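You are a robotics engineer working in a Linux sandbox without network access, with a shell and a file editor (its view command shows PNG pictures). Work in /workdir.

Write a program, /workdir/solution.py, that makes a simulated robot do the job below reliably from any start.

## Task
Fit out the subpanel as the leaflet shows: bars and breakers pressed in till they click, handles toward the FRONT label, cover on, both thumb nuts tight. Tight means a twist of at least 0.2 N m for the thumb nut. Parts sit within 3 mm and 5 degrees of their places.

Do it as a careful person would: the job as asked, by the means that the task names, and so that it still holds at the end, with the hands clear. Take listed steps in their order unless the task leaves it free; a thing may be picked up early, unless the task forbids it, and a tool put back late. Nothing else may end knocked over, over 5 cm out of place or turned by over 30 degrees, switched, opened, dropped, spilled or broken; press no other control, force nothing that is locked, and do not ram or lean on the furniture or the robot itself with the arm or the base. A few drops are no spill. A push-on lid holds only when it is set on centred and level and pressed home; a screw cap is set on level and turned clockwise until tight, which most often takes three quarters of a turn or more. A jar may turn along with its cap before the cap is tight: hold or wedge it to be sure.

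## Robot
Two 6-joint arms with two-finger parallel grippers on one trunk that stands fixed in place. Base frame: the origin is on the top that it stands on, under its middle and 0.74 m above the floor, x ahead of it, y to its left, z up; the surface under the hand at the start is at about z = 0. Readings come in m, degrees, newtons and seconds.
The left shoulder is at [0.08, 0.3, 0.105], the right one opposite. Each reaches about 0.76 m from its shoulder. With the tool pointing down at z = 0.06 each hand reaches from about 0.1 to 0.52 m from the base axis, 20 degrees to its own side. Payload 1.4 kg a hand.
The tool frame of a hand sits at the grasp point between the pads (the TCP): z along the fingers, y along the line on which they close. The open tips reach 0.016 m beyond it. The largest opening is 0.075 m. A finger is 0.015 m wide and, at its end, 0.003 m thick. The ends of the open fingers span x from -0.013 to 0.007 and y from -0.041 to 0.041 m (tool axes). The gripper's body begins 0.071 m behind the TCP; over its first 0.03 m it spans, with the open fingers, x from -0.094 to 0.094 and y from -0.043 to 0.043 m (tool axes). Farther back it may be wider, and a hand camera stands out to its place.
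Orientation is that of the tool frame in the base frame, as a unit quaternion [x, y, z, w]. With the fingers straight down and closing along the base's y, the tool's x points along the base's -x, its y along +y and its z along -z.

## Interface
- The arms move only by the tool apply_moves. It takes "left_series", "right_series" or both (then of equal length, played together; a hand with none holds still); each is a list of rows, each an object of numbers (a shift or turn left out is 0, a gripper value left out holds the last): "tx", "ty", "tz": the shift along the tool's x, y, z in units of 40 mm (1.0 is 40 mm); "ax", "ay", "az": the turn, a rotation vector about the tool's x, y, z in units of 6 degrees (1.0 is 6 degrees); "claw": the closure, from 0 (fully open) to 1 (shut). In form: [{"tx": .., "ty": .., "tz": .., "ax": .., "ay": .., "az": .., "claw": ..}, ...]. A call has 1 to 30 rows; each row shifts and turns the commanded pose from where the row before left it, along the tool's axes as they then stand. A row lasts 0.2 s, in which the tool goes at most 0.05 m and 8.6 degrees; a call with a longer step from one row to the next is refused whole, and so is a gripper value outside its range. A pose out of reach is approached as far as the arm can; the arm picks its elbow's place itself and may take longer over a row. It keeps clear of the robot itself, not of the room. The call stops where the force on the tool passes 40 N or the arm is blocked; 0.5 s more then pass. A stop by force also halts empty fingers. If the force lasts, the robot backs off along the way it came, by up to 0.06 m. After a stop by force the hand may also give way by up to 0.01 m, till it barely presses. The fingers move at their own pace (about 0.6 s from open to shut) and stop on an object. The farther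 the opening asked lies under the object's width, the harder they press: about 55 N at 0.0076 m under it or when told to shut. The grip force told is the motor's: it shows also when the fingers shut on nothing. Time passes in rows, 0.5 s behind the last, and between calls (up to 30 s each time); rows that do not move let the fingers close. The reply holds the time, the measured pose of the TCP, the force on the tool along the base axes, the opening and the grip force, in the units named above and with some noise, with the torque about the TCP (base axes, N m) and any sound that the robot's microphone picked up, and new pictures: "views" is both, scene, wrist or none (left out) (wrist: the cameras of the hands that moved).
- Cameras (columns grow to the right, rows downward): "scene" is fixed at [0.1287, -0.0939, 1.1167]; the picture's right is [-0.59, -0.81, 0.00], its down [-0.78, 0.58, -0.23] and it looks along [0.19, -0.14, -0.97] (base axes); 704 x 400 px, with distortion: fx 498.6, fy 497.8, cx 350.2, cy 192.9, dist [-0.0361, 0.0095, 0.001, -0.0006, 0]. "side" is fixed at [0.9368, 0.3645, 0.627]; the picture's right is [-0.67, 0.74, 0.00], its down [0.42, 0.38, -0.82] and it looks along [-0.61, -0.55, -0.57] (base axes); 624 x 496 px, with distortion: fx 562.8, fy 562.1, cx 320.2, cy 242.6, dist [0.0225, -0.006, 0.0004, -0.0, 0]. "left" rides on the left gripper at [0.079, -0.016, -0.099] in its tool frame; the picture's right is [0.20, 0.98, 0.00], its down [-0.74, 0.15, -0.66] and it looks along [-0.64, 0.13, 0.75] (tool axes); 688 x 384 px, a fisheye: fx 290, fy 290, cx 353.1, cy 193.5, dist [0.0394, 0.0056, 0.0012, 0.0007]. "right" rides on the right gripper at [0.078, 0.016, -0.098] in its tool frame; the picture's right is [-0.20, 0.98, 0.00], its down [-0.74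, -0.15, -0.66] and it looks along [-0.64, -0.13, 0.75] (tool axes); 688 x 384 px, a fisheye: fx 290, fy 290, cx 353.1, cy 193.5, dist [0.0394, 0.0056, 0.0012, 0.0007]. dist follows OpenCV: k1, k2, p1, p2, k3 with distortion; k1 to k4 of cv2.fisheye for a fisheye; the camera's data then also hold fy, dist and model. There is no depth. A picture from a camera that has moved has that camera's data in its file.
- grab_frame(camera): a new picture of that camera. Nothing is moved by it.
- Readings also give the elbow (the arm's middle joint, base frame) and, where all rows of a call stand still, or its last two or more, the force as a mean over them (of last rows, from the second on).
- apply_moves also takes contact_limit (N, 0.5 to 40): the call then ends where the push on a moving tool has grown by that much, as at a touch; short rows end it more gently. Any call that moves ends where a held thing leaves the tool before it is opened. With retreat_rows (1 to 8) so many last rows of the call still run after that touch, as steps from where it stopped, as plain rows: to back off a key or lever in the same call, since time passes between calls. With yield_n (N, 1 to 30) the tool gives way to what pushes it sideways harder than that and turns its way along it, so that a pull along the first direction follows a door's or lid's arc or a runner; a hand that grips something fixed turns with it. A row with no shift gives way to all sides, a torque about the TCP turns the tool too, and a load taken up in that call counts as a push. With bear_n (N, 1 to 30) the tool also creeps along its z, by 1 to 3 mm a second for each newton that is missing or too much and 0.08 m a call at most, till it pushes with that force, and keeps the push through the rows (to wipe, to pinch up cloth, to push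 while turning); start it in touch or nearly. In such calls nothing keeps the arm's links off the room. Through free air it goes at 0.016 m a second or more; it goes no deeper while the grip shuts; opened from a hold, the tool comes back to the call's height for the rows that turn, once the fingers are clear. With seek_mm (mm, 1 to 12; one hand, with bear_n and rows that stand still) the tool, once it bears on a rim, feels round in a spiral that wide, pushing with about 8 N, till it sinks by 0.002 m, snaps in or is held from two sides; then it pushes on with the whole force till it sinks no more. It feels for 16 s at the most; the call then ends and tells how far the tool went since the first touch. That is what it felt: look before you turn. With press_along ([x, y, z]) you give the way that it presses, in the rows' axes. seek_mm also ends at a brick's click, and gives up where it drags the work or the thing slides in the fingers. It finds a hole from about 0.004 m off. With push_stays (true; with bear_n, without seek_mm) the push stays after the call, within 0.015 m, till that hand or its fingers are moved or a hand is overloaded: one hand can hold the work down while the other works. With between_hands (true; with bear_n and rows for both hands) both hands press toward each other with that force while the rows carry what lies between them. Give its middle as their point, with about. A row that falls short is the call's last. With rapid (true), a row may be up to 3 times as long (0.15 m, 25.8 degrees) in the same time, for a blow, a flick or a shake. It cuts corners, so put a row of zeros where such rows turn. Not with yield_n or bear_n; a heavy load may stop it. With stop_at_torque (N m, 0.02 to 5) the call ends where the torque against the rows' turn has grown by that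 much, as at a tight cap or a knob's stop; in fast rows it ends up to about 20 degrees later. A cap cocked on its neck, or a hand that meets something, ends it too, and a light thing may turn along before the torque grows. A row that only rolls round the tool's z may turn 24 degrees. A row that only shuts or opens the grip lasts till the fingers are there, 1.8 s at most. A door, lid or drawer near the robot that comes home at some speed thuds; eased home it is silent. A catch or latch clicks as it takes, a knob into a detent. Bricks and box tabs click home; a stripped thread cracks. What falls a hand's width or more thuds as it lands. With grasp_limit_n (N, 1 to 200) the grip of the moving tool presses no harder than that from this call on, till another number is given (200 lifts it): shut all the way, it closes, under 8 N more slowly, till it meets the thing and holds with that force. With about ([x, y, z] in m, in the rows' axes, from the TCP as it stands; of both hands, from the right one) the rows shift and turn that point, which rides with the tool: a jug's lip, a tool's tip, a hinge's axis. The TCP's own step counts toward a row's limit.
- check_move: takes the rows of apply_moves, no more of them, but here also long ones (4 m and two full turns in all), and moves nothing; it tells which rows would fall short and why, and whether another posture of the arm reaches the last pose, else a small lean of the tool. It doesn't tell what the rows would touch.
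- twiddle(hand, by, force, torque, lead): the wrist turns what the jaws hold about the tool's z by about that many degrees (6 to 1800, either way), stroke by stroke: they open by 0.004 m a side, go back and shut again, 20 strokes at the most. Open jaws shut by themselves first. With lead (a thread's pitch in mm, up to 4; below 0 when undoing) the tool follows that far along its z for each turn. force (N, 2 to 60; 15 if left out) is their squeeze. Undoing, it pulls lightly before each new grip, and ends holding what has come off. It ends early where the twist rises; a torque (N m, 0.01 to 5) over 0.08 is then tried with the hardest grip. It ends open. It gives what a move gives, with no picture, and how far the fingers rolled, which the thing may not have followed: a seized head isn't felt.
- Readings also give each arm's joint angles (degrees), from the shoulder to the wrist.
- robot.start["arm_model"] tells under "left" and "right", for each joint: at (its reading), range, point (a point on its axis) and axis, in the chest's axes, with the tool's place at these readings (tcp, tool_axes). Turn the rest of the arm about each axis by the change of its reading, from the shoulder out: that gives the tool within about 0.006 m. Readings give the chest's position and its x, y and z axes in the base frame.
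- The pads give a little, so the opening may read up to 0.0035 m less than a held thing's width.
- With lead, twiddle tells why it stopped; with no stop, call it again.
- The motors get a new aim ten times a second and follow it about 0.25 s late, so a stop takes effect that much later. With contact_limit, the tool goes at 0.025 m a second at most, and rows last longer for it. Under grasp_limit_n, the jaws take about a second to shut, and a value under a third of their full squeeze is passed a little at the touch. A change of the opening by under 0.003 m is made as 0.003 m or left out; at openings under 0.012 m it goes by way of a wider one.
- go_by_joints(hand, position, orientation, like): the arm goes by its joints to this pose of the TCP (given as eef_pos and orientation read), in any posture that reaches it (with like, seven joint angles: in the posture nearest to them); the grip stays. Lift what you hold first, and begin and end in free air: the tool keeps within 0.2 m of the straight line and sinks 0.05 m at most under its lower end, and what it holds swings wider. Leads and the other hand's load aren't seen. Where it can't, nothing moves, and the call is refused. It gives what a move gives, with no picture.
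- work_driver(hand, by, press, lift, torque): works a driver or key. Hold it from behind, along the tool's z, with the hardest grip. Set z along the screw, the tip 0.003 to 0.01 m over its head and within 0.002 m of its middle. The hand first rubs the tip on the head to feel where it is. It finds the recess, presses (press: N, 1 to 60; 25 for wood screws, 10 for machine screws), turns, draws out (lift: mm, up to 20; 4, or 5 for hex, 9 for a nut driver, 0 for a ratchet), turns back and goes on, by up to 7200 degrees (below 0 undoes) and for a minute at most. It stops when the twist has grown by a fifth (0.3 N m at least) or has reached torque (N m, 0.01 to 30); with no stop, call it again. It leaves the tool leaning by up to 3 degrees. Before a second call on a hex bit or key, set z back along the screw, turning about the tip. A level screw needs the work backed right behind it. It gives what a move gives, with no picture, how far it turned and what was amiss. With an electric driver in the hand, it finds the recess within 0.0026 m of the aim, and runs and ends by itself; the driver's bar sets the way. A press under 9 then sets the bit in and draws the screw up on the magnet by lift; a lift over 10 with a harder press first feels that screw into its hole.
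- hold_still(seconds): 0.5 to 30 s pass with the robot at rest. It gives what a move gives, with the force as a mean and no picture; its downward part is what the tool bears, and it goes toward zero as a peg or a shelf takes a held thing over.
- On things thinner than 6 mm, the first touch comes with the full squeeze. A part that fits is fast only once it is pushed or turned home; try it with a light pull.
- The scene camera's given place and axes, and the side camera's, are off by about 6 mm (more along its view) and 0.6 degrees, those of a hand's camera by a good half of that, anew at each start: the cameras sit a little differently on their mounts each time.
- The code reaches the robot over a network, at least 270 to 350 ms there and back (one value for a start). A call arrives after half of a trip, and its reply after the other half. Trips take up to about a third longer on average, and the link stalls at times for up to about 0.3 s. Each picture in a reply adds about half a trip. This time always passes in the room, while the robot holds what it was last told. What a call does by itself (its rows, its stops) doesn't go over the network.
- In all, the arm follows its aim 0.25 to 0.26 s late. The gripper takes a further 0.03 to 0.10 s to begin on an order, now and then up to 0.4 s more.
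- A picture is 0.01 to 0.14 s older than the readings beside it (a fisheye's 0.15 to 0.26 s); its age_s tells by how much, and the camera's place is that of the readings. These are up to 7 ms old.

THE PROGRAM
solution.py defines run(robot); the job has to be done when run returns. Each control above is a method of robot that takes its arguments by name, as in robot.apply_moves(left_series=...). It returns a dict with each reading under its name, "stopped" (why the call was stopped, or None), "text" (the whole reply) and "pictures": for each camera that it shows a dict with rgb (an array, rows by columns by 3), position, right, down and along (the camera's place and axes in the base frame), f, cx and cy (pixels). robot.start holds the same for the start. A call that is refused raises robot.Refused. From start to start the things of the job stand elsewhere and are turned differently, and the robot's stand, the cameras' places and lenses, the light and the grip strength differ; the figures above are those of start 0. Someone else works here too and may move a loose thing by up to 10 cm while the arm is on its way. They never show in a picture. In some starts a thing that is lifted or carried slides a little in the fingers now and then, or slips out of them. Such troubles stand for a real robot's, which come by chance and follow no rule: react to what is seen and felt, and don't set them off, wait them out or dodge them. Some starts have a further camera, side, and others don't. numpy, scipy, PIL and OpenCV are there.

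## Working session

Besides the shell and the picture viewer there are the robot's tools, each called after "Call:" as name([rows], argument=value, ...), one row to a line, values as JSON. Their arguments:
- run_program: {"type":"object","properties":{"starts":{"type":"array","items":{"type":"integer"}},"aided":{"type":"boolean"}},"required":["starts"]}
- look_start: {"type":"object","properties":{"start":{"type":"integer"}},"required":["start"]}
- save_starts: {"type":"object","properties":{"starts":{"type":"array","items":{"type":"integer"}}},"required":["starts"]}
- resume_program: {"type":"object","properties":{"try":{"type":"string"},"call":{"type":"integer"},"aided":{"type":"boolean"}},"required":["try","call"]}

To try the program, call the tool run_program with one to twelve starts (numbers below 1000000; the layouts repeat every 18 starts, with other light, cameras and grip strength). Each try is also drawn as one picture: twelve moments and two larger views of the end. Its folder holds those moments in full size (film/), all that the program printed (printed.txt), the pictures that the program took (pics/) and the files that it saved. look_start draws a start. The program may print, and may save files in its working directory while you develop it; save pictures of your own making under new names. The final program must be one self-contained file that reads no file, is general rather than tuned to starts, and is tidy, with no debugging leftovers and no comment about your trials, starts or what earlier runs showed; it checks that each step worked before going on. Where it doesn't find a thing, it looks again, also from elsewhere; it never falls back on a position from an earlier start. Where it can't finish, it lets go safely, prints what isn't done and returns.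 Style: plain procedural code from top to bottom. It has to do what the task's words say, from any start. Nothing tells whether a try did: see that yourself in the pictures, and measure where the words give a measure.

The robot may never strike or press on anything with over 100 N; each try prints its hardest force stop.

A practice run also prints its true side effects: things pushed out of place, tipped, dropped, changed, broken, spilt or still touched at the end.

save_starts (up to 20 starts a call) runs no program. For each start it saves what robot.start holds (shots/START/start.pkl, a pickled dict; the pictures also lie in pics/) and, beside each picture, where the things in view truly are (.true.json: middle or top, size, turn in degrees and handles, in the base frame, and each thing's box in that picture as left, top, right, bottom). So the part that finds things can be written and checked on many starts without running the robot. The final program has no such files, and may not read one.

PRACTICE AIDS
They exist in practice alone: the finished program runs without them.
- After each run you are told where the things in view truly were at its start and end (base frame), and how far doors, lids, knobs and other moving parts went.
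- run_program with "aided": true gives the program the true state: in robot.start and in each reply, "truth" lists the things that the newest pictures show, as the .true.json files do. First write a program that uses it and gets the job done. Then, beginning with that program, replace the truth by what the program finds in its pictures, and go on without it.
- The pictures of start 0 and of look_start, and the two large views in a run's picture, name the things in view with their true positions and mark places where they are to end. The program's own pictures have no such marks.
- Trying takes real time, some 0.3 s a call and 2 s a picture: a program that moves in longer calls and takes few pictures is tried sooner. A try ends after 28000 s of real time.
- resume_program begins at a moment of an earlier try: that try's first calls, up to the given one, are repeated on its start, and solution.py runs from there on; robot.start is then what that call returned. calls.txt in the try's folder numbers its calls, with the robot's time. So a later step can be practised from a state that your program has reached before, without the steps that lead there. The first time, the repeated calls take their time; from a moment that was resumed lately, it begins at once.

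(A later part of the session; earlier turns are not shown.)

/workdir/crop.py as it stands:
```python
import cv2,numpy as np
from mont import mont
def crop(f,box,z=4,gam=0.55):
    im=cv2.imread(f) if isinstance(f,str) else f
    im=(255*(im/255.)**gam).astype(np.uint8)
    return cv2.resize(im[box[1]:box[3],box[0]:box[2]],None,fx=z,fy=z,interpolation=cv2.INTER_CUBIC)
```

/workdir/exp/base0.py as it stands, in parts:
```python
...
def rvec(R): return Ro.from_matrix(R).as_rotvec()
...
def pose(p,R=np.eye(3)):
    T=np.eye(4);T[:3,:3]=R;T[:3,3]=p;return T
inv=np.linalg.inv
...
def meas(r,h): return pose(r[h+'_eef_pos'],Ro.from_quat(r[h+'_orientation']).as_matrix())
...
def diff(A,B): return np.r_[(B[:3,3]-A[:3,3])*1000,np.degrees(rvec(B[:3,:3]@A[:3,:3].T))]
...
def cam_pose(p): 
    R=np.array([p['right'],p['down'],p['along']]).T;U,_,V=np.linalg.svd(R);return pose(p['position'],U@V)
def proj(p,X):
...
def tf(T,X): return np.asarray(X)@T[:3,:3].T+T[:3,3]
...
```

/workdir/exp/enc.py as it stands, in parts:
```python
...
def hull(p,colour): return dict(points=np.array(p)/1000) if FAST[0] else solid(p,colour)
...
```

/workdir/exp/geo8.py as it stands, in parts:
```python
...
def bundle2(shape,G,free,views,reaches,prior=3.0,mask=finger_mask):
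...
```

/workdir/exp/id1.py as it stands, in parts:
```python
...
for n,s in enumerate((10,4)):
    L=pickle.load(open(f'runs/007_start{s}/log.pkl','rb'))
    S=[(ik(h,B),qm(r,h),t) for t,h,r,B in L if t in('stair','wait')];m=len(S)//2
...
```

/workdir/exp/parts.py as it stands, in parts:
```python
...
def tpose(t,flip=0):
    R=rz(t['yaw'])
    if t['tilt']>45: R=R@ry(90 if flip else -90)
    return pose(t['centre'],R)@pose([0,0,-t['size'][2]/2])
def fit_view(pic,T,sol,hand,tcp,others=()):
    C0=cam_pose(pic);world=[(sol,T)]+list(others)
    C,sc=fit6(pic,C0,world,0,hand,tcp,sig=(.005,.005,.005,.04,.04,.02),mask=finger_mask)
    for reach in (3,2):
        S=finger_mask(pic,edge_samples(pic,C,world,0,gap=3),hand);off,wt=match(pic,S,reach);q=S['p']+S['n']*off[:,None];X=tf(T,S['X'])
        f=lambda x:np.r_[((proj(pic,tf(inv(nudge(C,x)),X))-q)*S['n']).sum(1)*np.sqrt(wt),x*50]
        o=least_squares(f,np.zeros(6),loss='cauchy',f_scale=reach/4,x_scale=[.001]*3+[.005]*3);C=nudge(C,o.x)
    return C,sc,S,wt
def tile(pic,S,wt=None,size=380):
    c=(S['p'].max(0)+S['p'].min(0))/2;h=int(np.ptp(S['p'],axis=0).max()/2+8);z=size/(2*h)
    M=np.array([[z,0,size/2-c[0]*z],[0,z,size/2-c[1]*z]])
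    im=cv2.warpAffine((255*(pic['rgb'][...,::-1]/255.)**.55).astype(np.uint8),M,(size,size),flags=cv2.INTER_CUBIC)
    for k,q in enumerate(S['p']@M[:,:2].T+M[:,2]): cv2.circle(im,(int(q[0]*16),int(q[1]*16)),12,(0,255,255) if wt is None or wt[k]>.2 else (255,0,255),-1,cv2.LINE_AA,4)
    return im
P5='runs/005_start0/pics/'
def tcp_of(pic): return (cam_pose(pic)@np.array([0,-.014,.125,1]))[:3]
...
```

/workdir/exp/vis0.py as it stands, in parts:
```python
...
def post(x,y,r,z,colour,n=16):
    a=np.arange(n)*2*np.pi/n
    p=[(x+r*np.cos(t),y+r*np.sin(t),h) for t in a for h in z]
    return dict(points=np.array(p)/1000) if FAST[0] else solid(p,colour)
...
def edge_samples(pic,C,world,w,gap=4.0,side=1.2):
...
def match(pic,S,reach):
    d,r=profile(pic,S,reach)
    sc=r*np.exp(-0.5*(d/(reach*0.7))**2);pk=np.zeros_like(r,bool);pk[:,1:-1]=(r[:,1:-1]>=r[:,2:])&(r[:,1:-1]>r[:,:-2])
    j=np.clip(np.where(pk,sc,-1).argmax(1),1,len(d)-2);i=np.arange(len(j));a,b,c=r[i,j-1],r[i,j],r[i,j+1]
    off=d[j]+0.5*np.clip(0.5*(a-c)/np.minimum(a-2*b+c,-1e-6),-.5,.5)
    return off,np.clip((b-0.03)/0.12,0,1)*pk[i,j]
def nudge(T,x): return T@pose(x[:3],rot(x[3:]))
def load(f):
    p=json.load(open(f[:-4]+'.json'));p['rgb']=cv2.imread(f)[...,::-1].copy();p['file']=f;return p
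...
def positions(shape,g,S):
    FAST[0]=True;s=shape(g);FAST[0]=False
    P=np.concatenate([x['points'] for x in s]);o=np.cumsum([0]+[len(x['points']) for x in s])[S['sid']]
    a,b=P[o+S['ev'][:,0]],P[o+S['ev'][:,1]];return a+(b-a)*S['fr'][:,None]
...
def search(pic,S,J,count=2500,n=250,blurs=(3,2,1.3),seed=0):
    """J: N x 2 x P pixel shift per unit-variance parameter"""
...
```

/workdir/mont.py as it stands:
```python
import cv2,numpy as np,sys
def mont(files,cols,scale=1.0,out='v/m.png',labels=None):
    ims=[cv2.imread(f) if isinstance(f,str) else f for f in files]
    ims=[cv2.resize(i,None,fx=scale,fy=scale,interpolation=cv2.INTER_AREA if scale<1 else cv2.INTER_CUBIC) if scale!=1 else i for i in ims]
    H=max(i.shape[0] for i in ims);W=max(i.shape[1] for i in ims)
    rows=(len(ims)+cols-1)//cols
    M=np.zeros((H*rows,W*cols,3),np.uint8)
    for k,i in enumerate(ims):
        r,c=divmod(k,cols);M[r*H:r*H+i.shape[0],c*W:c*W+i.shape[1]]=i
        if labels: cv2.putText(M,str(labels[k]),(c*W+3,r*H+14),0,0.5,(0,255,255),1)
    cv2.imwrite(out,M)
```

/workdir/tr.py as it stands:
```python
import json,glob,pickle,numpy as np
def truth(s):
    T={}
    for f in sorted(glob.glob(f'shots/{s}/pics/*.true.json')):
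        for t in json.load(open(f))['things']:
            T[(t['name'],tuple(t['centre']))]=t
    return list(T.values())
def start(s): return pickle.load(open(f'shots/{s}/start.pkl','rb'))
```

View /workdir/v/m2.png

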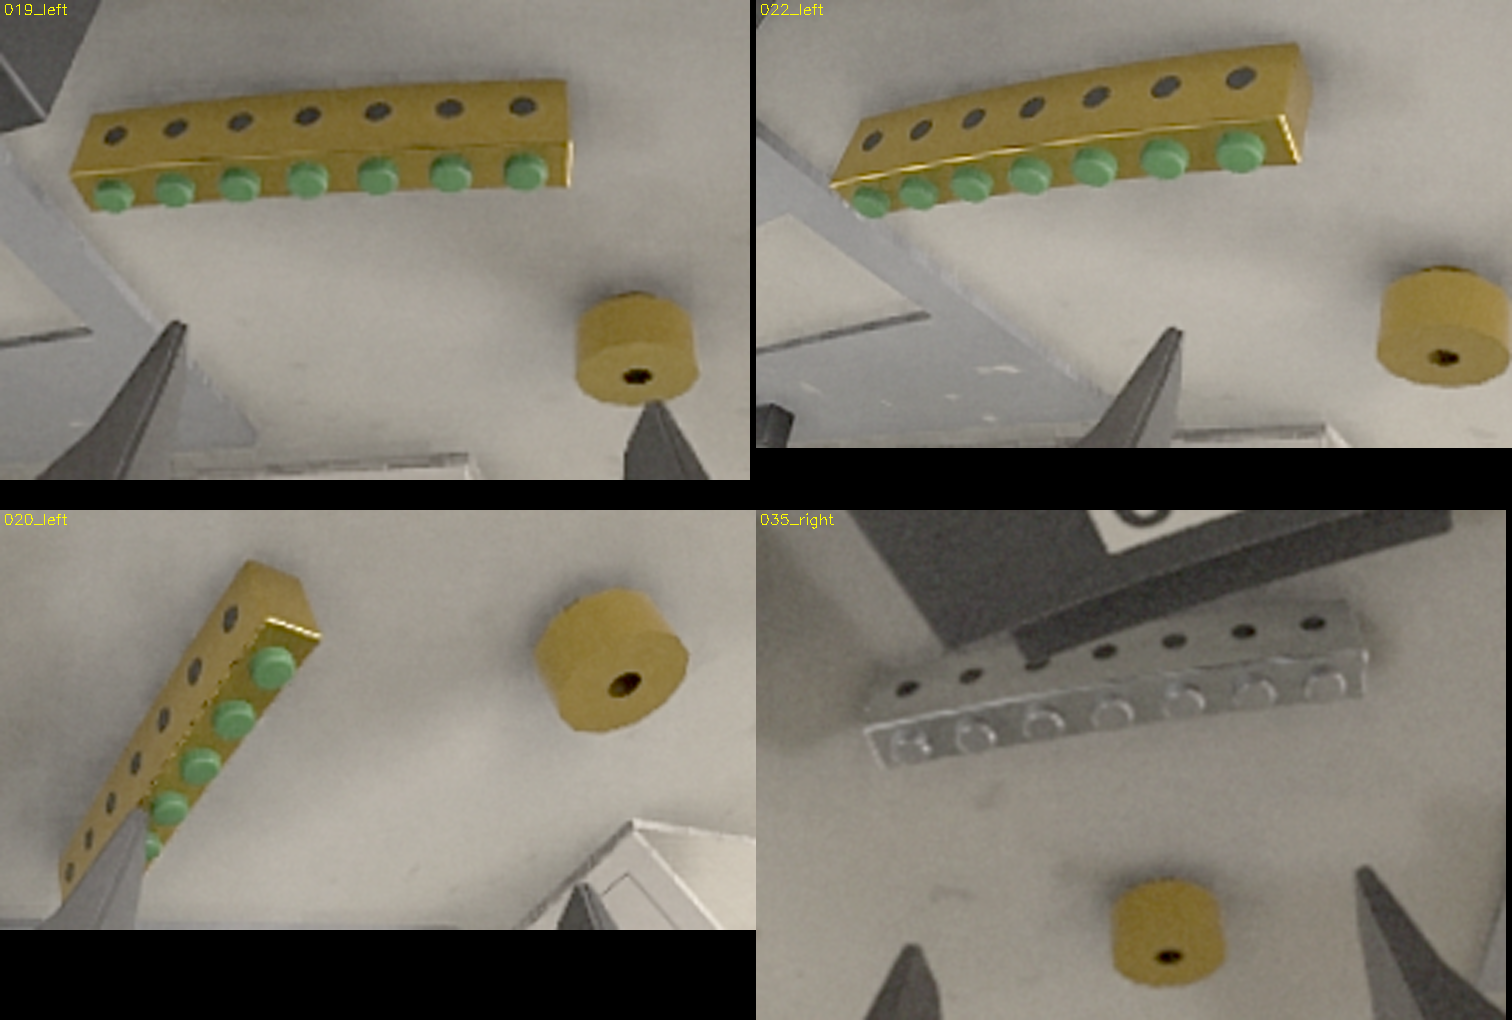

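```bash
cd /workdir && cat >> exp/parts.py <<'E'
BRASS=(125,92,25)
GR=dict(l=40,w=5,h=13,pitch=11,sr=3,st=15,hr=2,hz=6.5)
def bar(g,kind):
    g=type('g',(),g);c=BRASS if kind=='brass' else (105,105,105)
    s=[box((-g.l,g.l),(-g.w,g.w),(0,g.h),c)];a=np.arange(8)*np.pi/4
    for k in range(-3,4):
        s.append(post(k*g.pitch,0,g.sr,(g.h,g.st),(45,120,50) if kind=='brass' else (105,105,105),8))
        s.append(hull([(k*g.pitch+g.hr*np.cos(t),y,g.hz+g.hr*np.sin(t)) for t in a for y in (-g.w-.1,g.w+.1)],(25,25,25)))
    return s
GN=dict(r=12.3,z0=4,z1=16,cr=7,hr=2.8)
def nut(g,_):
    g=type('g',(),g)
    return [post(0,0,g.r,(g.z0,g.z1),BRASS,16),post(0,0,g.cr,(0,g.z0),BRASS,12),post(0,0,g.hr,(g.z1,g.z1+.1),(20,15,5),12)]
GC=dict(x=170,y=87,t=2.5,wx=154.5,wy=23,lx=30,ly=58,lw=5,lo=0,lt=19,hx=150,hy=64,hr=4)
def cover(g,_):
    g=type('g',(),g);s=[];c=(110,112,120)
    for a in (-1,1):
        s.append(box((-g.x,g.x),(a*g.wy,a*g.y),(0,g.t),c));s.append(box((a*g.wx,a*g.x),(-g.wy,g.wy),(0,g.t),c))
        s.append(box((a*g.lo-g.lx,a*g.lo+g.lx),(a*g.ly-g.lw,a*g.ly+g.lw),(g.t,g.lt),(30,30,32)))
    return s
E
cat > exp/geo9.py <<'E'
exec(open('/workdir/exp/geo8.py').read().split("if __name__")[0])
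T0={t['name']:t for t in truth(0)}
ims=[]
for name,shape,G,arg,files,fixed in (('brass ground bar',bar,GR,'brass',['002_left','003_left','006_left','016_left','018_left','019_left','020_left','022_left'],('l',)),
   ('thumb nut',nut,GN,0,['003_left','006_left','018_left','019_left','020_left','022_left'],('z1',)),
   ('panel cover',cover,GC,0,['040_right','042_right','043_right','045_right','048_right','049_right','033_right','016_left'],('x',))):
    views=[]
    for f in files:
        pic=load(P5+f+'.png');hand=f[4:];T=tpose(T0[name]);C,sc,S,wt=fit_view(pic,T,shape(G,arg),hand,tcp_of(pic));print(f,round(sc,2),diff(cam_pose(pic),C).round(1))
        views.append([pic,C,T,hand,arg])
    G,D=bundle2(shape,G,[k for k in G if k not in fixed],views,(4,3,2,2,1.5))
    ims+=[tile(v[0],d[0],d[2],375) for v,d in list(zip(views,D))[(-4 if shape!=cover else 0):][:4]]
mont(ims,4,1,'v/m1.png')
E
python exp/geo9.py
```

```text
002_left 0.36 [  4.   -0.6 -10.2  -0.4  -0.1   0.2]<string>:123: RuntimeWarning: invalid value encountered in divide
<string>:128: RuntimeWarning: Mean of empty slice.
numpy/_core/_methods.py:136: RuntimeWarning: invalid value encountered in divide
  ret = um.true_divide(
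<string>:43: RuntimeWarning: invalid value encountered in cast
Traceback (most recent call last):
  File "/workdir/exp/geo9.py", line 9, in <module>
    pic=load(P5+f+'.png');hand=f[4:];T=tpose(T0[name]);C,sc,S,wt=fit_view(pic,T,shape(G,arg),hand,tcp_of(pic));print(f,round(sc,2),diff(cam_pose(pic),C).round(1))
                                                                 ~~~~~~~~^^^^^^^^^^^^^^^^^^^^^^^^^^^^^^^^^^^^^
  File "<string>", line 24, in fit_view
  File "<string>", line 43, in edge_samples
ValueError: repeats may not contain negative values.
```

View /workdir/v/m1.png

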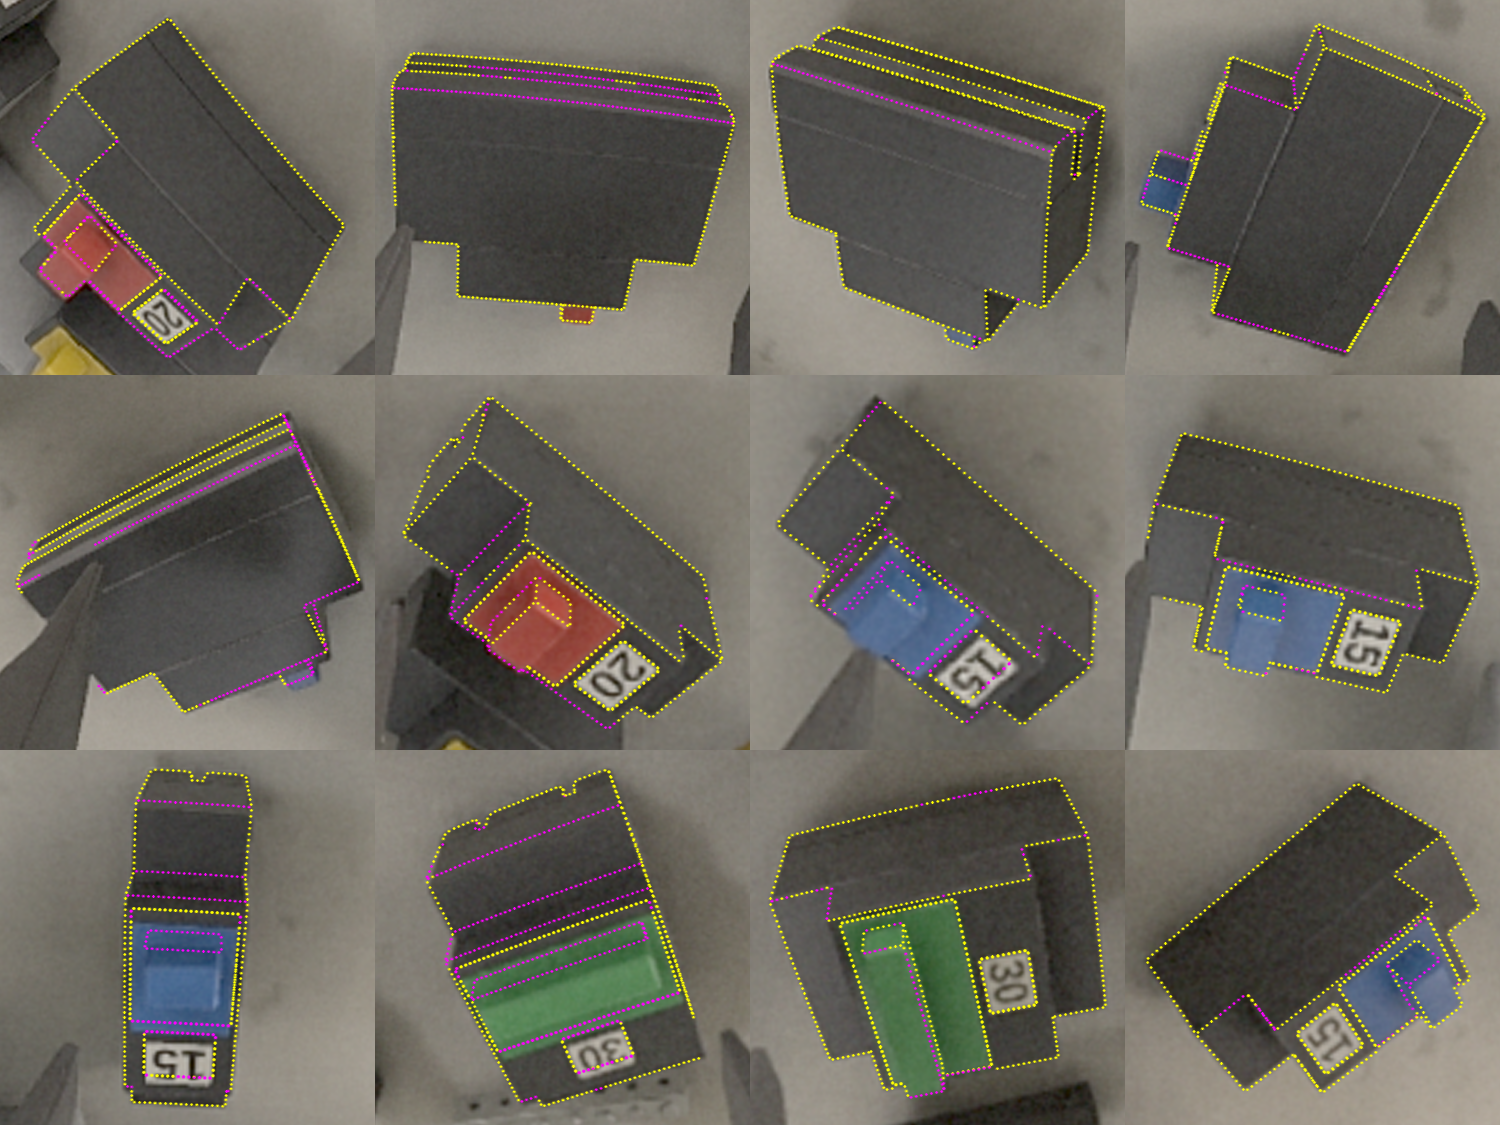

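```bash
cd /workdir && sed -i "s/\['002_left','003_left','006_left','016_left','018_left'/['002_left','006_left','016_left','018_left'/; s/^        pic=load(P5+f+'.png');hand=f\[4:\];T=tpose(T0\[name\]);C,sc/        pic=load(P5+f+'.png');hand=f[4:];T=tpose(T0[name])\n        if len(finger_mask(pic,edge_samples(pic,cam_pose(pic),[(shape(G,arg),T)],0),hand)['p'])<15: continue\n        C,sc/" exp/geo9.py && python exp/geo9.py
```

```text
002_left 0.36 [  4.   -0.6 -10.2  -0.4  -0.1   0.2]
006_left 0.39 [  5.    2.5 -13.8  -1.5  -0.8  -1. ]
016_left 0.38 [-13.8  -7.  -21.1   1.3  -4.5   1.5]
018_left 0.4 [ -8.9   2.8 -13.1  -1.2  -2.1   0.1]
019_left 0.39 [ -6.3   1.1 -14.1  -1.9  -2.8  -0.8]
020_left 0.32 [ -4.9   3.8 -12.6  -2.4   0.1  -0.1]
022_left 0.36 [ -4.   -4.8 -11.7  -1.2  -1.1  -0.5]
{'l': 40, 'w': 4.64, 'h': 14.46, 'pitch': 11.1, 'sr': 3.19, 'st': 16.58, 'hr': 1.97, 'hz': 6.28} [0.13 0.14 0.19 0.16 0.17 0.2  0.15]
003_left 0.43 [ 3.5 -1.3 -1.8  1.2  0.7  0.1]
006_left 0.43 [ 7.1 -1.6 -1.2  1.   1.4 -0.5]
018_left 0.44 [-0.6  0.2 -2.5  0.3  1.6  0.5]
019_left 0.4 [ 1.3 -0.5 -4.5  0.1  1.4 -0.1]
020_left 0.37 [-2.9  0.1 -8.3  0.3  0.8  0.5]
022_left 0.39 [-0.7 -5.3 -3.8  1.3  1.3  0.4]
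{'r': 12.4, 'z0': 3.94, 'z1': 16, 'cr': 7.0, 'hr': 2.64} [0.18 0.21 0.15 0.22 0.28 0.18]
040_right 0.24 [-15.3  -0.9   3.1   1.   -2.5   0.4]
042_right 0.22 [-9.1 -3.9  2.7  0.7 -3.3  0.1]
043_right 0.23 [-10.1  -3.   -0.4   1.5  -3.6   0.4]
045_right 0.28 [-15.9  -1.5   0.7   0.7  -3.8   1.2]
048_right 0.09 [ -4.9 -18.3   2.2   3.8  -0.6   1.7]
049_right 0.19 [-14.4   0.2   5.4   1.2  -2.3   0.3]
033_right 0.21 [-15.8  -4.6  -4.1  -0.6  -3.3   0.3]
016_left 0.21 [ 8.2 -4.2 14.  -0.2  3.9 -0.4]
{'x': 170, 'y': 87.08, 't': 2.94, 'wx': 153.92, 'wy': 23.29, 'lx': 29.18, 'ly': 58.49, 'lw': 4.94, 'lo': -0.07, 'lt': 18.2, 'hx': 150.0, 'hy': 64.0, 'hr': 4.0} [0.19 0.12 0.17 0.12 0.46 0.14 0.18 0.21]
```

View /workdir/v/m1.png

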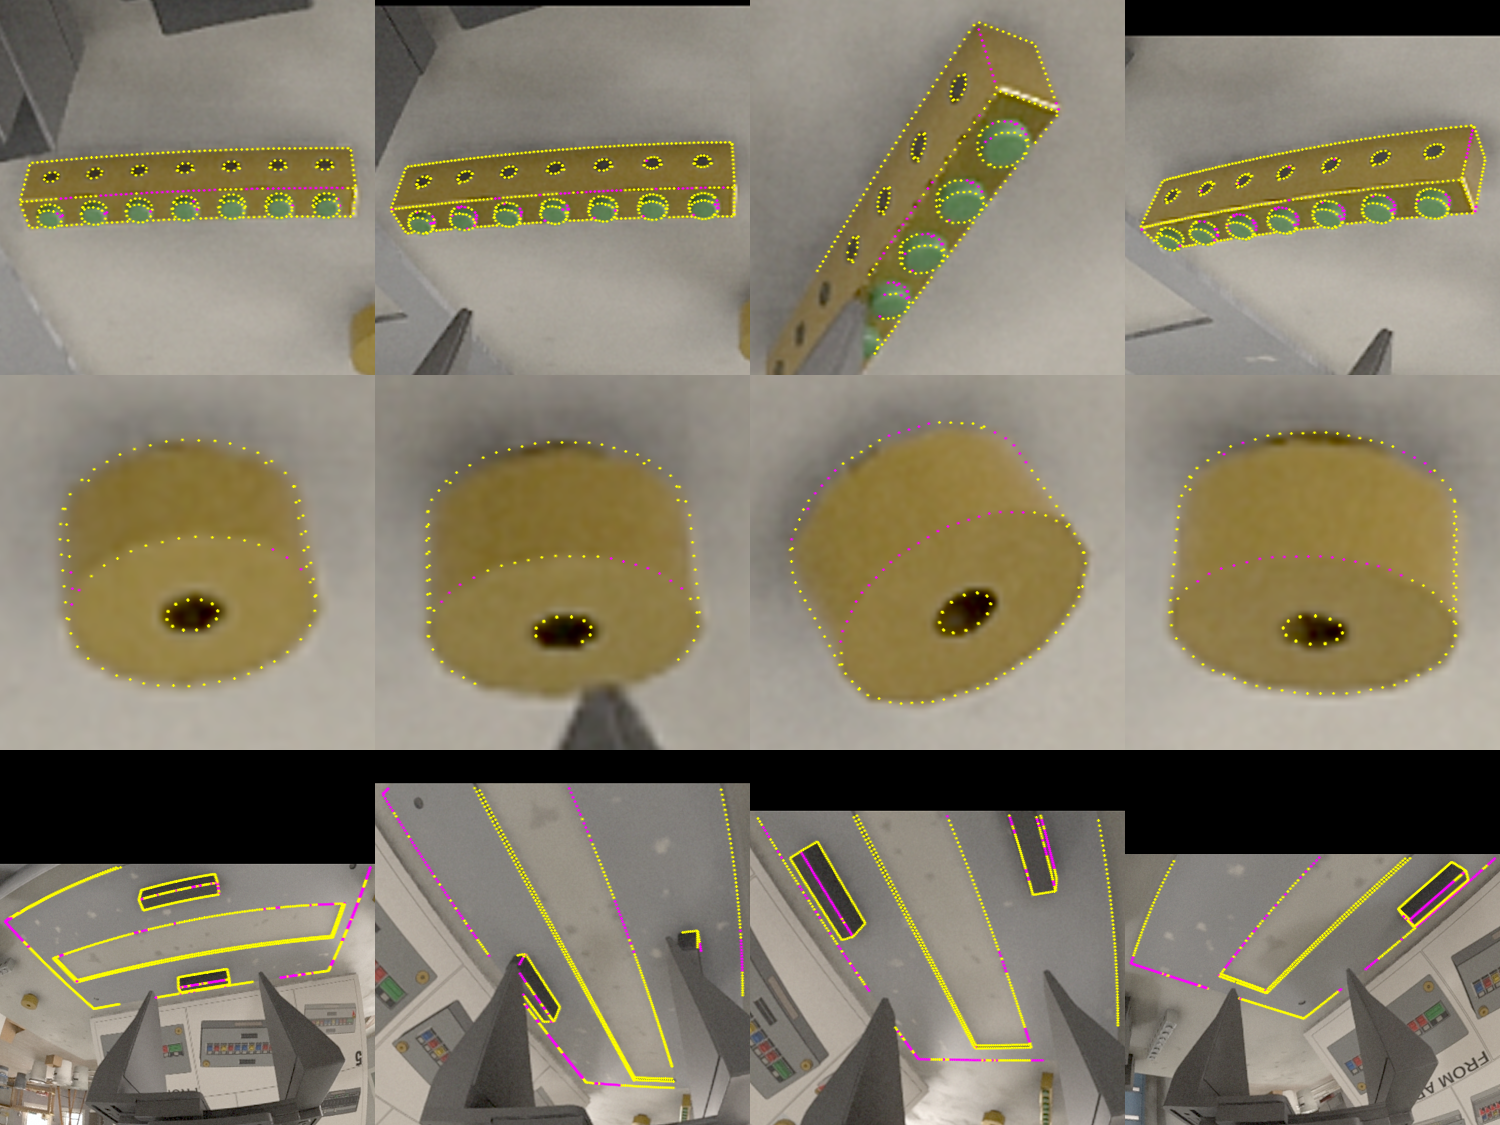

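```bash
cd /workdir
cat > exp/fin1.py <<'E'
exec(open('/workdir/exp/parts.py').read())
L=pickle.load(open('runs/005_start0/log.pkl','rb'));r=[r for h,r in L if h=='right'][-1]
pic=load(P5+'059_right.png');M=inv(meas(r,'right'))@cam_pose(pic);print(M)
pic=load(P5+'055_right.png')
u=lambda p:np.array(p)/1.7+[130,110]-.2
def tri(a,b):
    o=least_squares(lambda x:np.r_[proj(pic,tf(inv(M),x*[1,-1,1]/1000))-u(a),proj(pic,tf(inv(M),x/1000))-u(b)],[0,40,0]);return o.x.round(1),o.fun.round(1)
for n,a,b in (('tip',(258,111),(515,67)),('kink1',(213,185),(555,122)),('kink2',(130,298),(697,243)),('base outer',(106,368),(711,272)),('inner',(194,312),(600,262))): print(n,*tri(a,b))
E
python exp/fin1.py; python -c "
from crop import *
import glob
F=sorted(glob.glob('runs/007_start10/pics/*right.png'))[1:6]
P='runs/005_start0/pics/'
mont([crop(P+'057_right.png',(235,160,325,250),4.2),crop(P+'055_right.png',(400,135,490,225),4.2),crop(F[3],(290,135,380,225),4.2),crop(F[4],(295,135,385,225),4.2),
 crop(P+'056_side.png',(125,20,255,150),2.9),crop(P+'058_side.png',(120,20,250,150),2.9),crop(P+'060_side.png',(130,15,270,155),2.7)],4,1,'v/m2.png')"
```

```text
Traceback (most recent call last):
  File "/workdir/exp/fin1.py", line 3, in <module>
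    pic=load(P5+'059_right.png');M=inv(meas(r,'right'))@cam_pose(pic);print(M)
                                       ~~~~^^^^^^^^^^^
  File "<string>", line 37, in meas
KeyError: 'right_eef_pos'
```

View /workdir/v/m2.png

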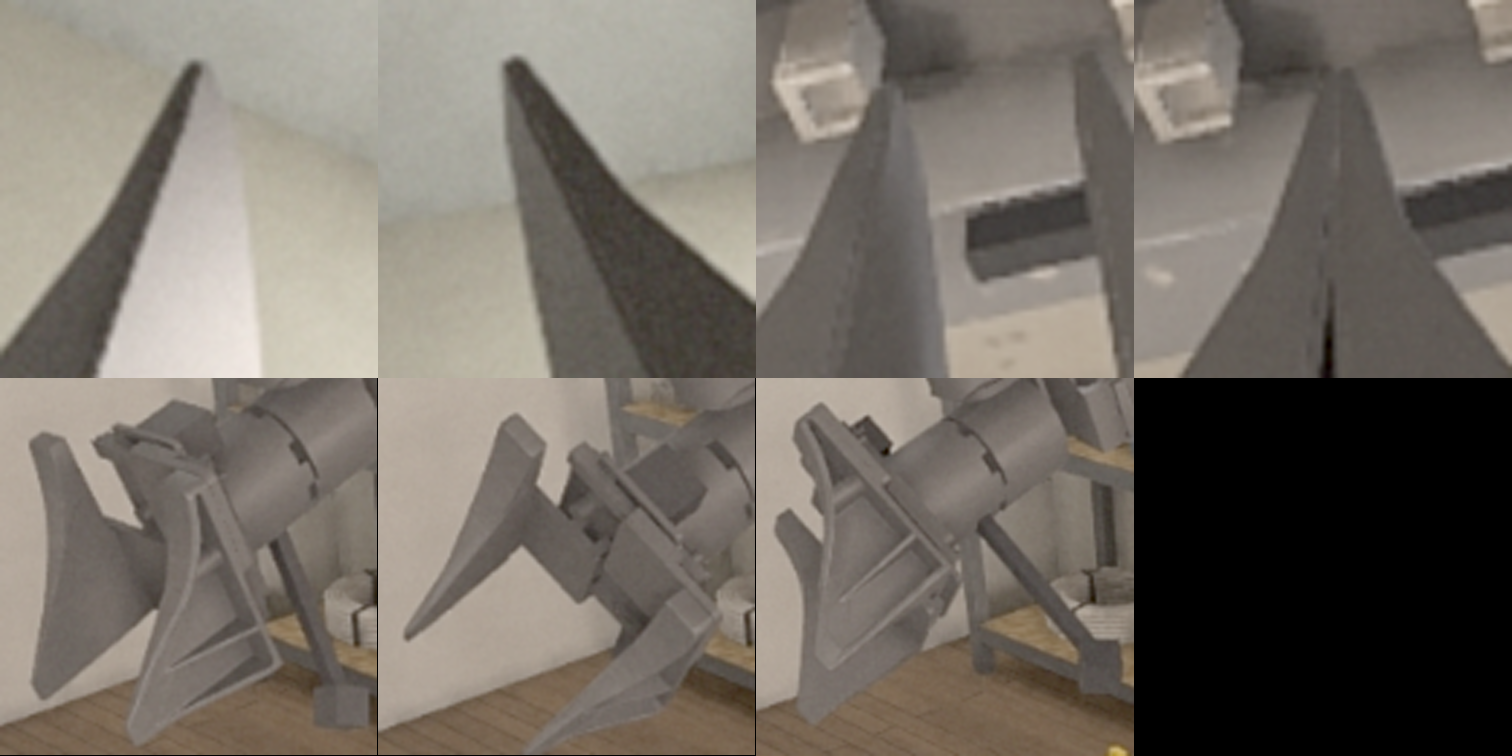

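```bash
cd /workdir && sed -i "s/r=\[r for h,r in L if h=='right'\]\[-1\]/RR=[r for h,r in L if 'right_eef_pos' in r];r=RR[-1]/" exp/fin1.py && cat >> exp/fin1.py <<'E'
ims=[]
for f,r in zip(('056_side','058_side','060_side'),RR[-3:]):
    p=load(P5+f+'.png');T=inv(cam_pose(p))@meas(r,'right');print(inv(T)[:3,3].round(3))
    for plane in ('xz','yz'):
        if (f=='058_side')!=(plane=='yz'): continue
        for y in ((-.043,.043) if plane=='xz' else (-.01,)):
            a,b=np.meshgrid(np.arange(-130,120,.5)/1000,np.arange(-200,40,.5)/1000);X=np.stack([a,a*0+y,b] if plane=='xz' else [a*0+y,a,b],-1)
            m=proj(p,tf(T,X)).astype(np.float32);im=cv2.remap((255*(p['rgb'][...,::-1]/255.)**.55).astype(np.uint8),m[...,0],m[...,1],cv2.INTER_CUBIC)
            for k in range(-120,120,20): im[::3,(k+130)*2]=(0,255,255) if k else (0,0,255)
            for k in range(-200,40,20): im[(k+200)*2,::3]=(0,255,255) if k else (0,0,255)
            ims.append(im)
mont(ims,3,1,'v/m2.png')
E
python exp/fin1.py
```

```text
[[-0.2035 -0.7385 -0.6428  0.0778]
 [ 0.9791 -0.1532 -0.1339  0.0169]
 [ 0.0004 -0.6566  0.7543 -0.0978]
 [ 0.      0.      0.      1.    ]]
tip [-7.7 41.3 27.6] [-0.  -0.1  0.   0.1]
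kink1 [  1.3  42.7 -12.3] [-0.5 -3.2  0.5  2.9]
kink2 [-18.8  73.  -36.3] [ 0.1  4.3 -0.8 -3.6]
base outer [ -8.2  65.9 -55.4] [  0.4 -10.5   2.2   8.6]
inner [ -9.1  44.7 -44.2] [-0.  -1.3  0.2  1.1]
[-0.453  0.665  0.236]
[-0.784  0.156  0.246]
[0.146 0.786 0.243]
```

View /workdir/v/m2.png

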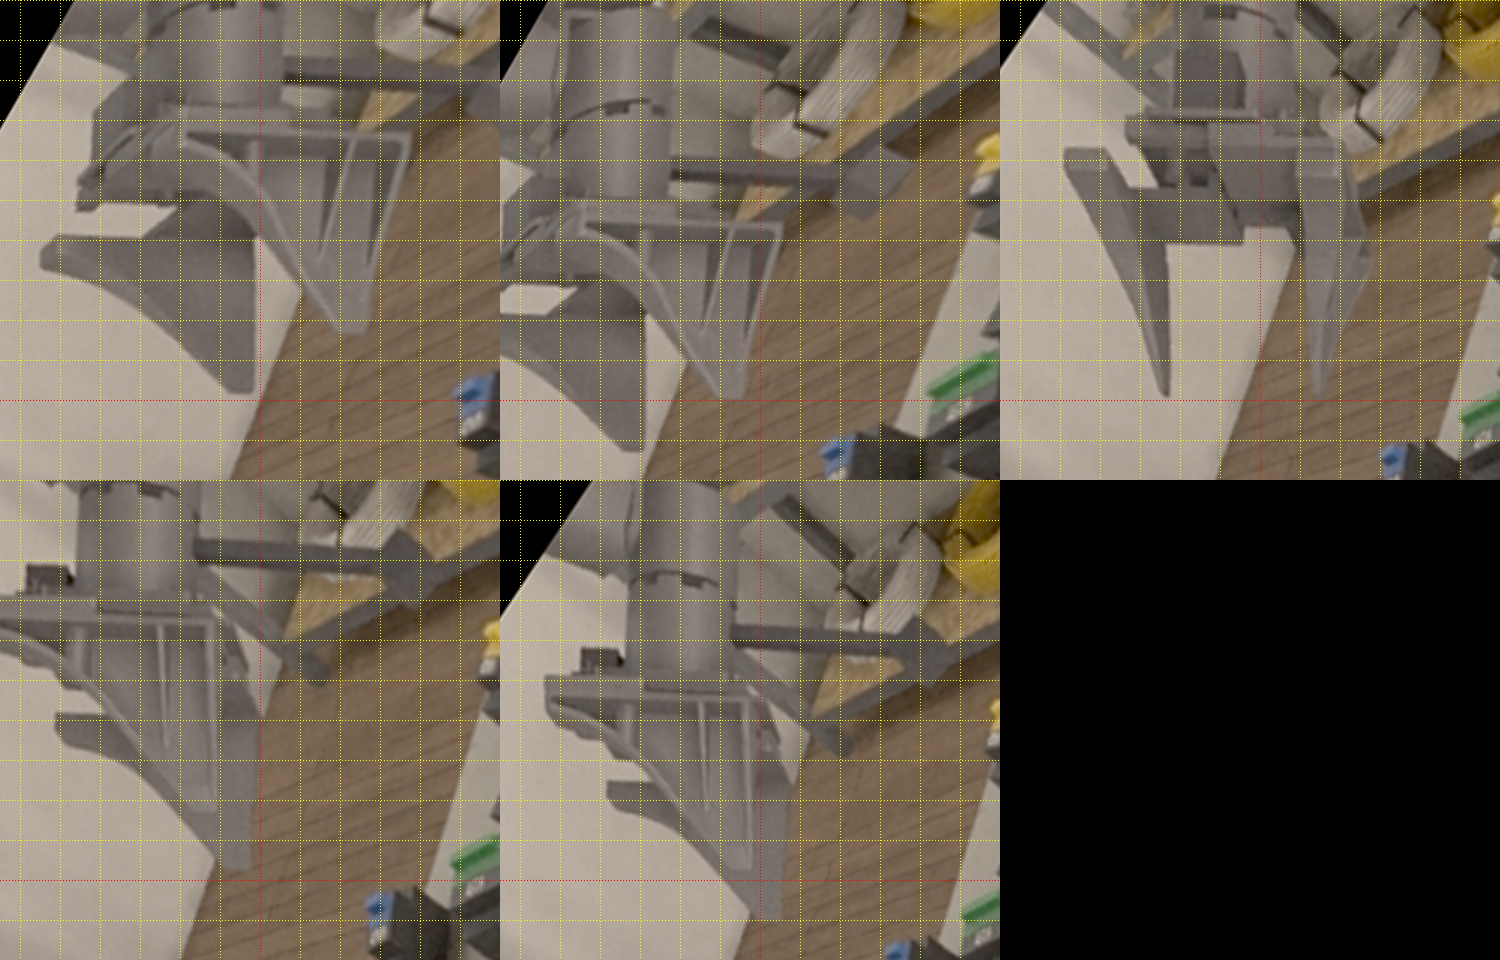

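```bash
cd /workdir && python -c "
from crop import *
import glob
F=sorted(glob.glob('runs/007_start4/pics/*right.png'))[1:6];G=sorted(glob.glob('runs/007_start4/pics/*left.png'))[1:6];print(F,G)
mont([crop(f,(150,120,570,360),1.8,.6) for f in (F[0],F[4],G[0],G[4])],2,1,'v/m2.png')"
```

```text
['runs/007_start4/pics/019_right.png', 'runs/007_start4/pics/021_right.png', 'runs/007_start4/pics/024_right.png', 'runs/007_start4/pics/026_right.png', 'runs/007_start4/pics/028_right.png'] ['runs/007_start4/pics/003_left.png', 'runs/007_start4/pics/005_left.png', 'runs/007_start4/pics/008_left.png', 'runs/007_start4/pics/010_left.png', 'runs/007_start4/pics/013_left.png']
```

View /workdir/v/m2.png

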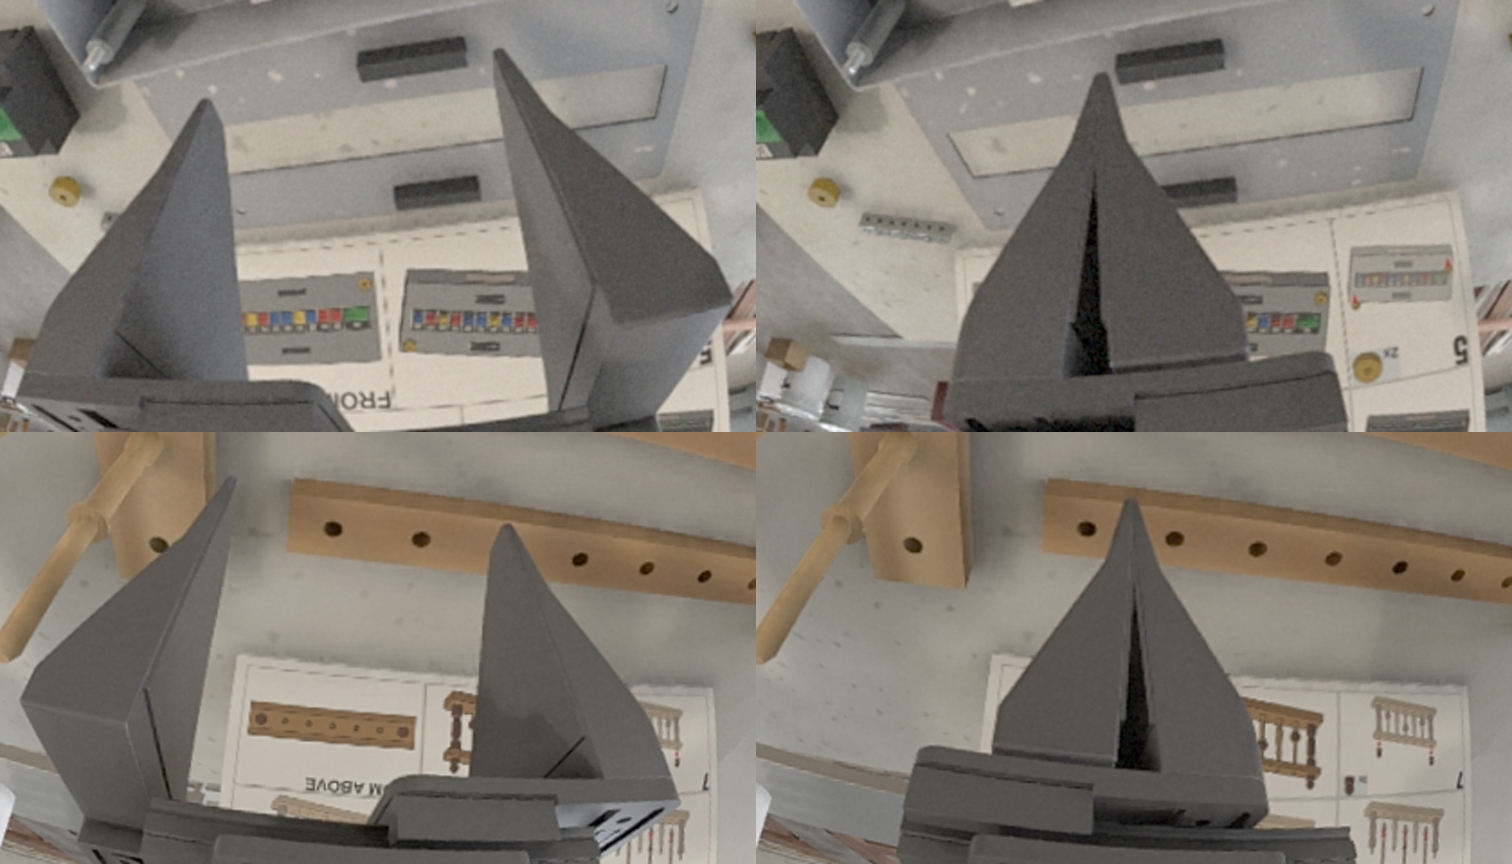

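```bash
cd /workdir && cat > exp/fin2.py <<'E'
exec(open('/workdir/exp/parts.py').read())
from tr import start
s=start(4);pic=s['pictures']['right'];M=inv(meas(s,'right'))@cam_pose(pic)
u=lambda p:np.array(p)/1.8+[150,120]-.2
def tri(a,b,sg):
    o=least_squares(lambda x:np.r_[proj(pic,tf(inv(M),(x+[0,sg*37.5,0])/1000))-u(a),proj(pic,tf(inv(M),x/1000))-u(b)],[0,0,0]);return o.x.round(1),o.fun.round(1)
for n,a,b in (('tip',(206,99),(341,73)),('k1',(160,176),(319,140)),('k2',(58,297),(220,290)),('base',(20,378),(194,385)),('in',(119,333),(317,321))): print('A',n,*tri(a,b,-1))
for n,a,b in (('tip',(499,48),(349,73)),('k1',(547,110),(371,143)),('k2',(713,258),(482,300)),('base',(730,300),(493,348)),('inb',(612,320),(356,365)),('in',(593,285),(350,335))): print('B',n,*tri(a,b,1))
E
python exp/fin2.py
```

```text
A tip [ 7.7 -5.5  8.8] [-0.1 -0.3  0.   0.3]
A k1 [ 11.8  -7.8 -21.9] [-0.5 -3.3  0.5  3. ]
A k2 [  9.3 -24.7 -52.8] [-0. -0.  0.  0.]
A base [ 10.8 -25.2 -71.4] [ 0.1 -0.8 -0.   0.7]
A in [  8.8  -6.7 -60.2] [-0.  -1.2  0.1  1. ]
B tip [ 8.5 -3.2  7.2] [ 0.   0.1 -0.  -0.1]
B k1 [  7.9   1.9 -18.3] [ 0.2  1.5 -0.2 -1.5]
B k2 [  9.9  19.1 -60.3] [-0.1 -0.6  0.1  0.6]
B base [  8.1  19.7 -67.3] [-0. -0.  0.  0.]
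B inb [  9.7  -0.2 -67.6] [ 0.5  2.4 -0.2 -2.5]
B in [  9.2  -1.4 -61.7] [ 0.8  4.3 -0.4 -4.5]
```

```bash
cd /workdir && cat > exp/fin3.py <<'E'
exec(open('/workdir/exp/parts.py').read())
from tr import start
GREY=(62,62,63)
GF=dict(zt=16,n0=7,f0=-7,t0=2.2,i0=0,z1=-11,n1=7,f1=-21,t1=5.5,i1=0.3,z2=-48,n2=7,f2=-52,t2=22,i2=2,z3=-60,t3=23,zb=-5)
def fingers(g,w):
    g=type('g',(),g);s=[];h=w*500
    for a in (-1,1):
        sec=[[(x,a*(h+y),z) for x in xs for y in ys] for z,xs,ys in ((g.zt,(g.n0,g.f0),(g.i0,g.t0)),(g.z1,(g.n1,g.f1),(g.i1,g.t1)),(g.z2,(g.n2,g.f2),(g.i2,g.t2)))]
        s+=[hull(sec[0]+sec[1],GREY),hull(sec[1]+sec[2],GREY)]
    return s
def fsamples(pic,C,sol):
    T=pose([0,0,5]);S=edge_samples(pic,T@C,[(sol,T)],0,gap=2.5);k=S['differ']&(S['X'][:,2]>-.04);return {a:b[k] for a,b in S.items()}
groups=[]
for s in (10,4):
    L=pickle.load(open(f'runs/007_start{s}/log.pkl','rb'))
    for h in ('left','right'):
        F=sorted(glob.glob(f'runs/007_start{s}/pics/*{h}.png'))[1:6];R=[r for t,hh,r,B in L if t=='finger' and hh==h][:5]
        P=[load(f) for f in F];groups.append([[(p,r[h+'_width']) for p,r in zip(P,R)],inv(meas(R[0],h))@cam_pose(P[0]),h])
for s in range(18):
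    st=start(s)
    for h in ('left','right'): p=st['pictures'][h];groups.append([[(p,st[h+'_width'])],inv(meas(st,h))@cam_pose(p),h])
for g in groups:
    pic,w=g[0][0];g.append(g[1].copy());S=fsamples(pic,g[1],fingers(GF,w));sig=np.array([.003,.003,.005,.006,.006,.006]);f=lambda x:nudge(g[1],x*sig)
    J=np.stack([(proj(pic,tf(inv(f(e*.01)),S['X']))-S['p'])/.01 for e in np.eye(6)],2);x,sc=search(pic,S,J);g[1]=f(x);g.append(sc)
groups=[g for g in groups if g[4]>.13];print(len(groups))
free=[k for k in GF if k not in('z3','t3','zb')];G=dict(GF)
for reach in (5,4,3,3,2,2):
    D=[]
    for gi,g in enumerate(groups):
        for pic,w in g[0]:
            sh=lambda G:fingers(G,w);S=fsamples(pic,g[1],sh(G));off,wt=match(pic,S,reach);X0=positions(sh,G,S)
            D.append((gi,pic,S,S['p']+S['n']*off[:,None],wt,X0,np.array([positions(sh,{**G,k:G[k]+1},S)-X0 for k in free])))
    n=len(free);x=np.zeros(n+6*len(groups));sig=np.array([3,3,5,6,6,6.])
    for it in range(3):
        Hs=np.eye(len(x))*1e-6;b=np.zeros(len(x));Hs[:n,:n]+=np.eye(n)/4;b[:n]=x[:n]/4;E=[]
        for gi,g in enumerate(groups):
            ix=n+6*gi+np.arange(6);d=inv(g[3])@g[1];e=np.r_[d[:3,3],rvec(d[:3,:3])]*1000;Hs[ix,ix]+=4/sig**2;b[ix]+=4*(x[ix]+e)/sig**2
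        for gi,pic,S,q,wt,X0,dX in D:
            ix=np.r_[np.arange(n),n+6*gi+np.arange(6)]
            f=lambda y:((proj(pic,tf(inv(nudge(groups[gi][1],y[n:]*1e-3)),X0+np.tensordot(y[:n],dX,1)))-q)*S['n']).sum(1)
            r=f(x[ix]);J=np.array([(f(x[ix]+e*.1)-r)/.1 for e in np.eye(len(ix))]).T;w=wt/(1+(r/(reach/3))**2);Hs[np.ix_(ix,ix)]+=J.T@(J*w[:,None]);b[ix]+=J.T@(r*w);E.append(np.median(np.abs(r[wt>.3])))
        x-=np.linalg.solve(Hs,b)
    for j,k in enumerate(free): G[k]=round(float(G[k]+x[j]),2)
    for gi,g in enumerate(groups): g[1]=nudge(g[1],x[n+6*gi:n+6*gi+6]*1e-3)
print(G,np.round(E,2))
e=np.array([np.r_[(inv(g[3])@g[1])[:3,3]*1000,np.degrees(rvec((inv(g[3])@g[1])[:3,:3]))] for g in groups]);print(e[:4].round(1),e.mean(0).round(2),e.std(0).round(2))
pickle.dump((G,[(g[1],g[2]) for g in groups]),open('exp/GF.pkl','wb'))
mont([tile(D[i][1],D[i][2],D[i][4],500) for i in (0,8,14,15,22,29)],3,1,'v/m1.png')
E
python exp/fin3.py
```

```text
40
{'zt': 14.6, 'n0': 5.48, 'f0': -6.37, 't0': 2.73, 'i0': -0.01, 'z1': -9.98, 'n1': 5.14, 'f1': -27.18, 't1': 7.09, 'i1': 0.52, 'z2': -44.46, 'n2': 5.78, 'f2': -59.73, 't2': 20.6, 'i2': 3.19, 'z3': -60, 't3': 23, 'zb': -5} [0.16 0.18 0.16 0.25 0.55 0.17 0.26 0.28 0.21 0.68 0.14 0.16 0.19 0.23 0.04 0.19 0.2  0.25 0.25 0.59 0.2  0.25 0.21 0.22 0.18 0.13 0.18 0.2  0.17 0.17 0.17 0.21 0.21
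 0.18 0.19 0.17 0.17 0.19 0.18 0.19 0.2  0.29 0.16 0.18 0.16 0.15 0.16 0.16 0.23 0.18 0.18 0.13 0.13 0.2  0.15 0.18]
[[ 0.7  1.6  0.4 -0.2 -0.   0.4]
 [ 3.7  0.9  6.5 -0.1  0.1  0.1]
 [-0.8 -1.  -5.6  0.   0.1  0. ]
 [ 4.3 -2.   4.9  0.4  0.2 -0.1]] [ 0.87 -0.09 -0.21 -0.03  0.06  0.05] [2.34 2.04 4.68 0.12 0.09 0.17]
```

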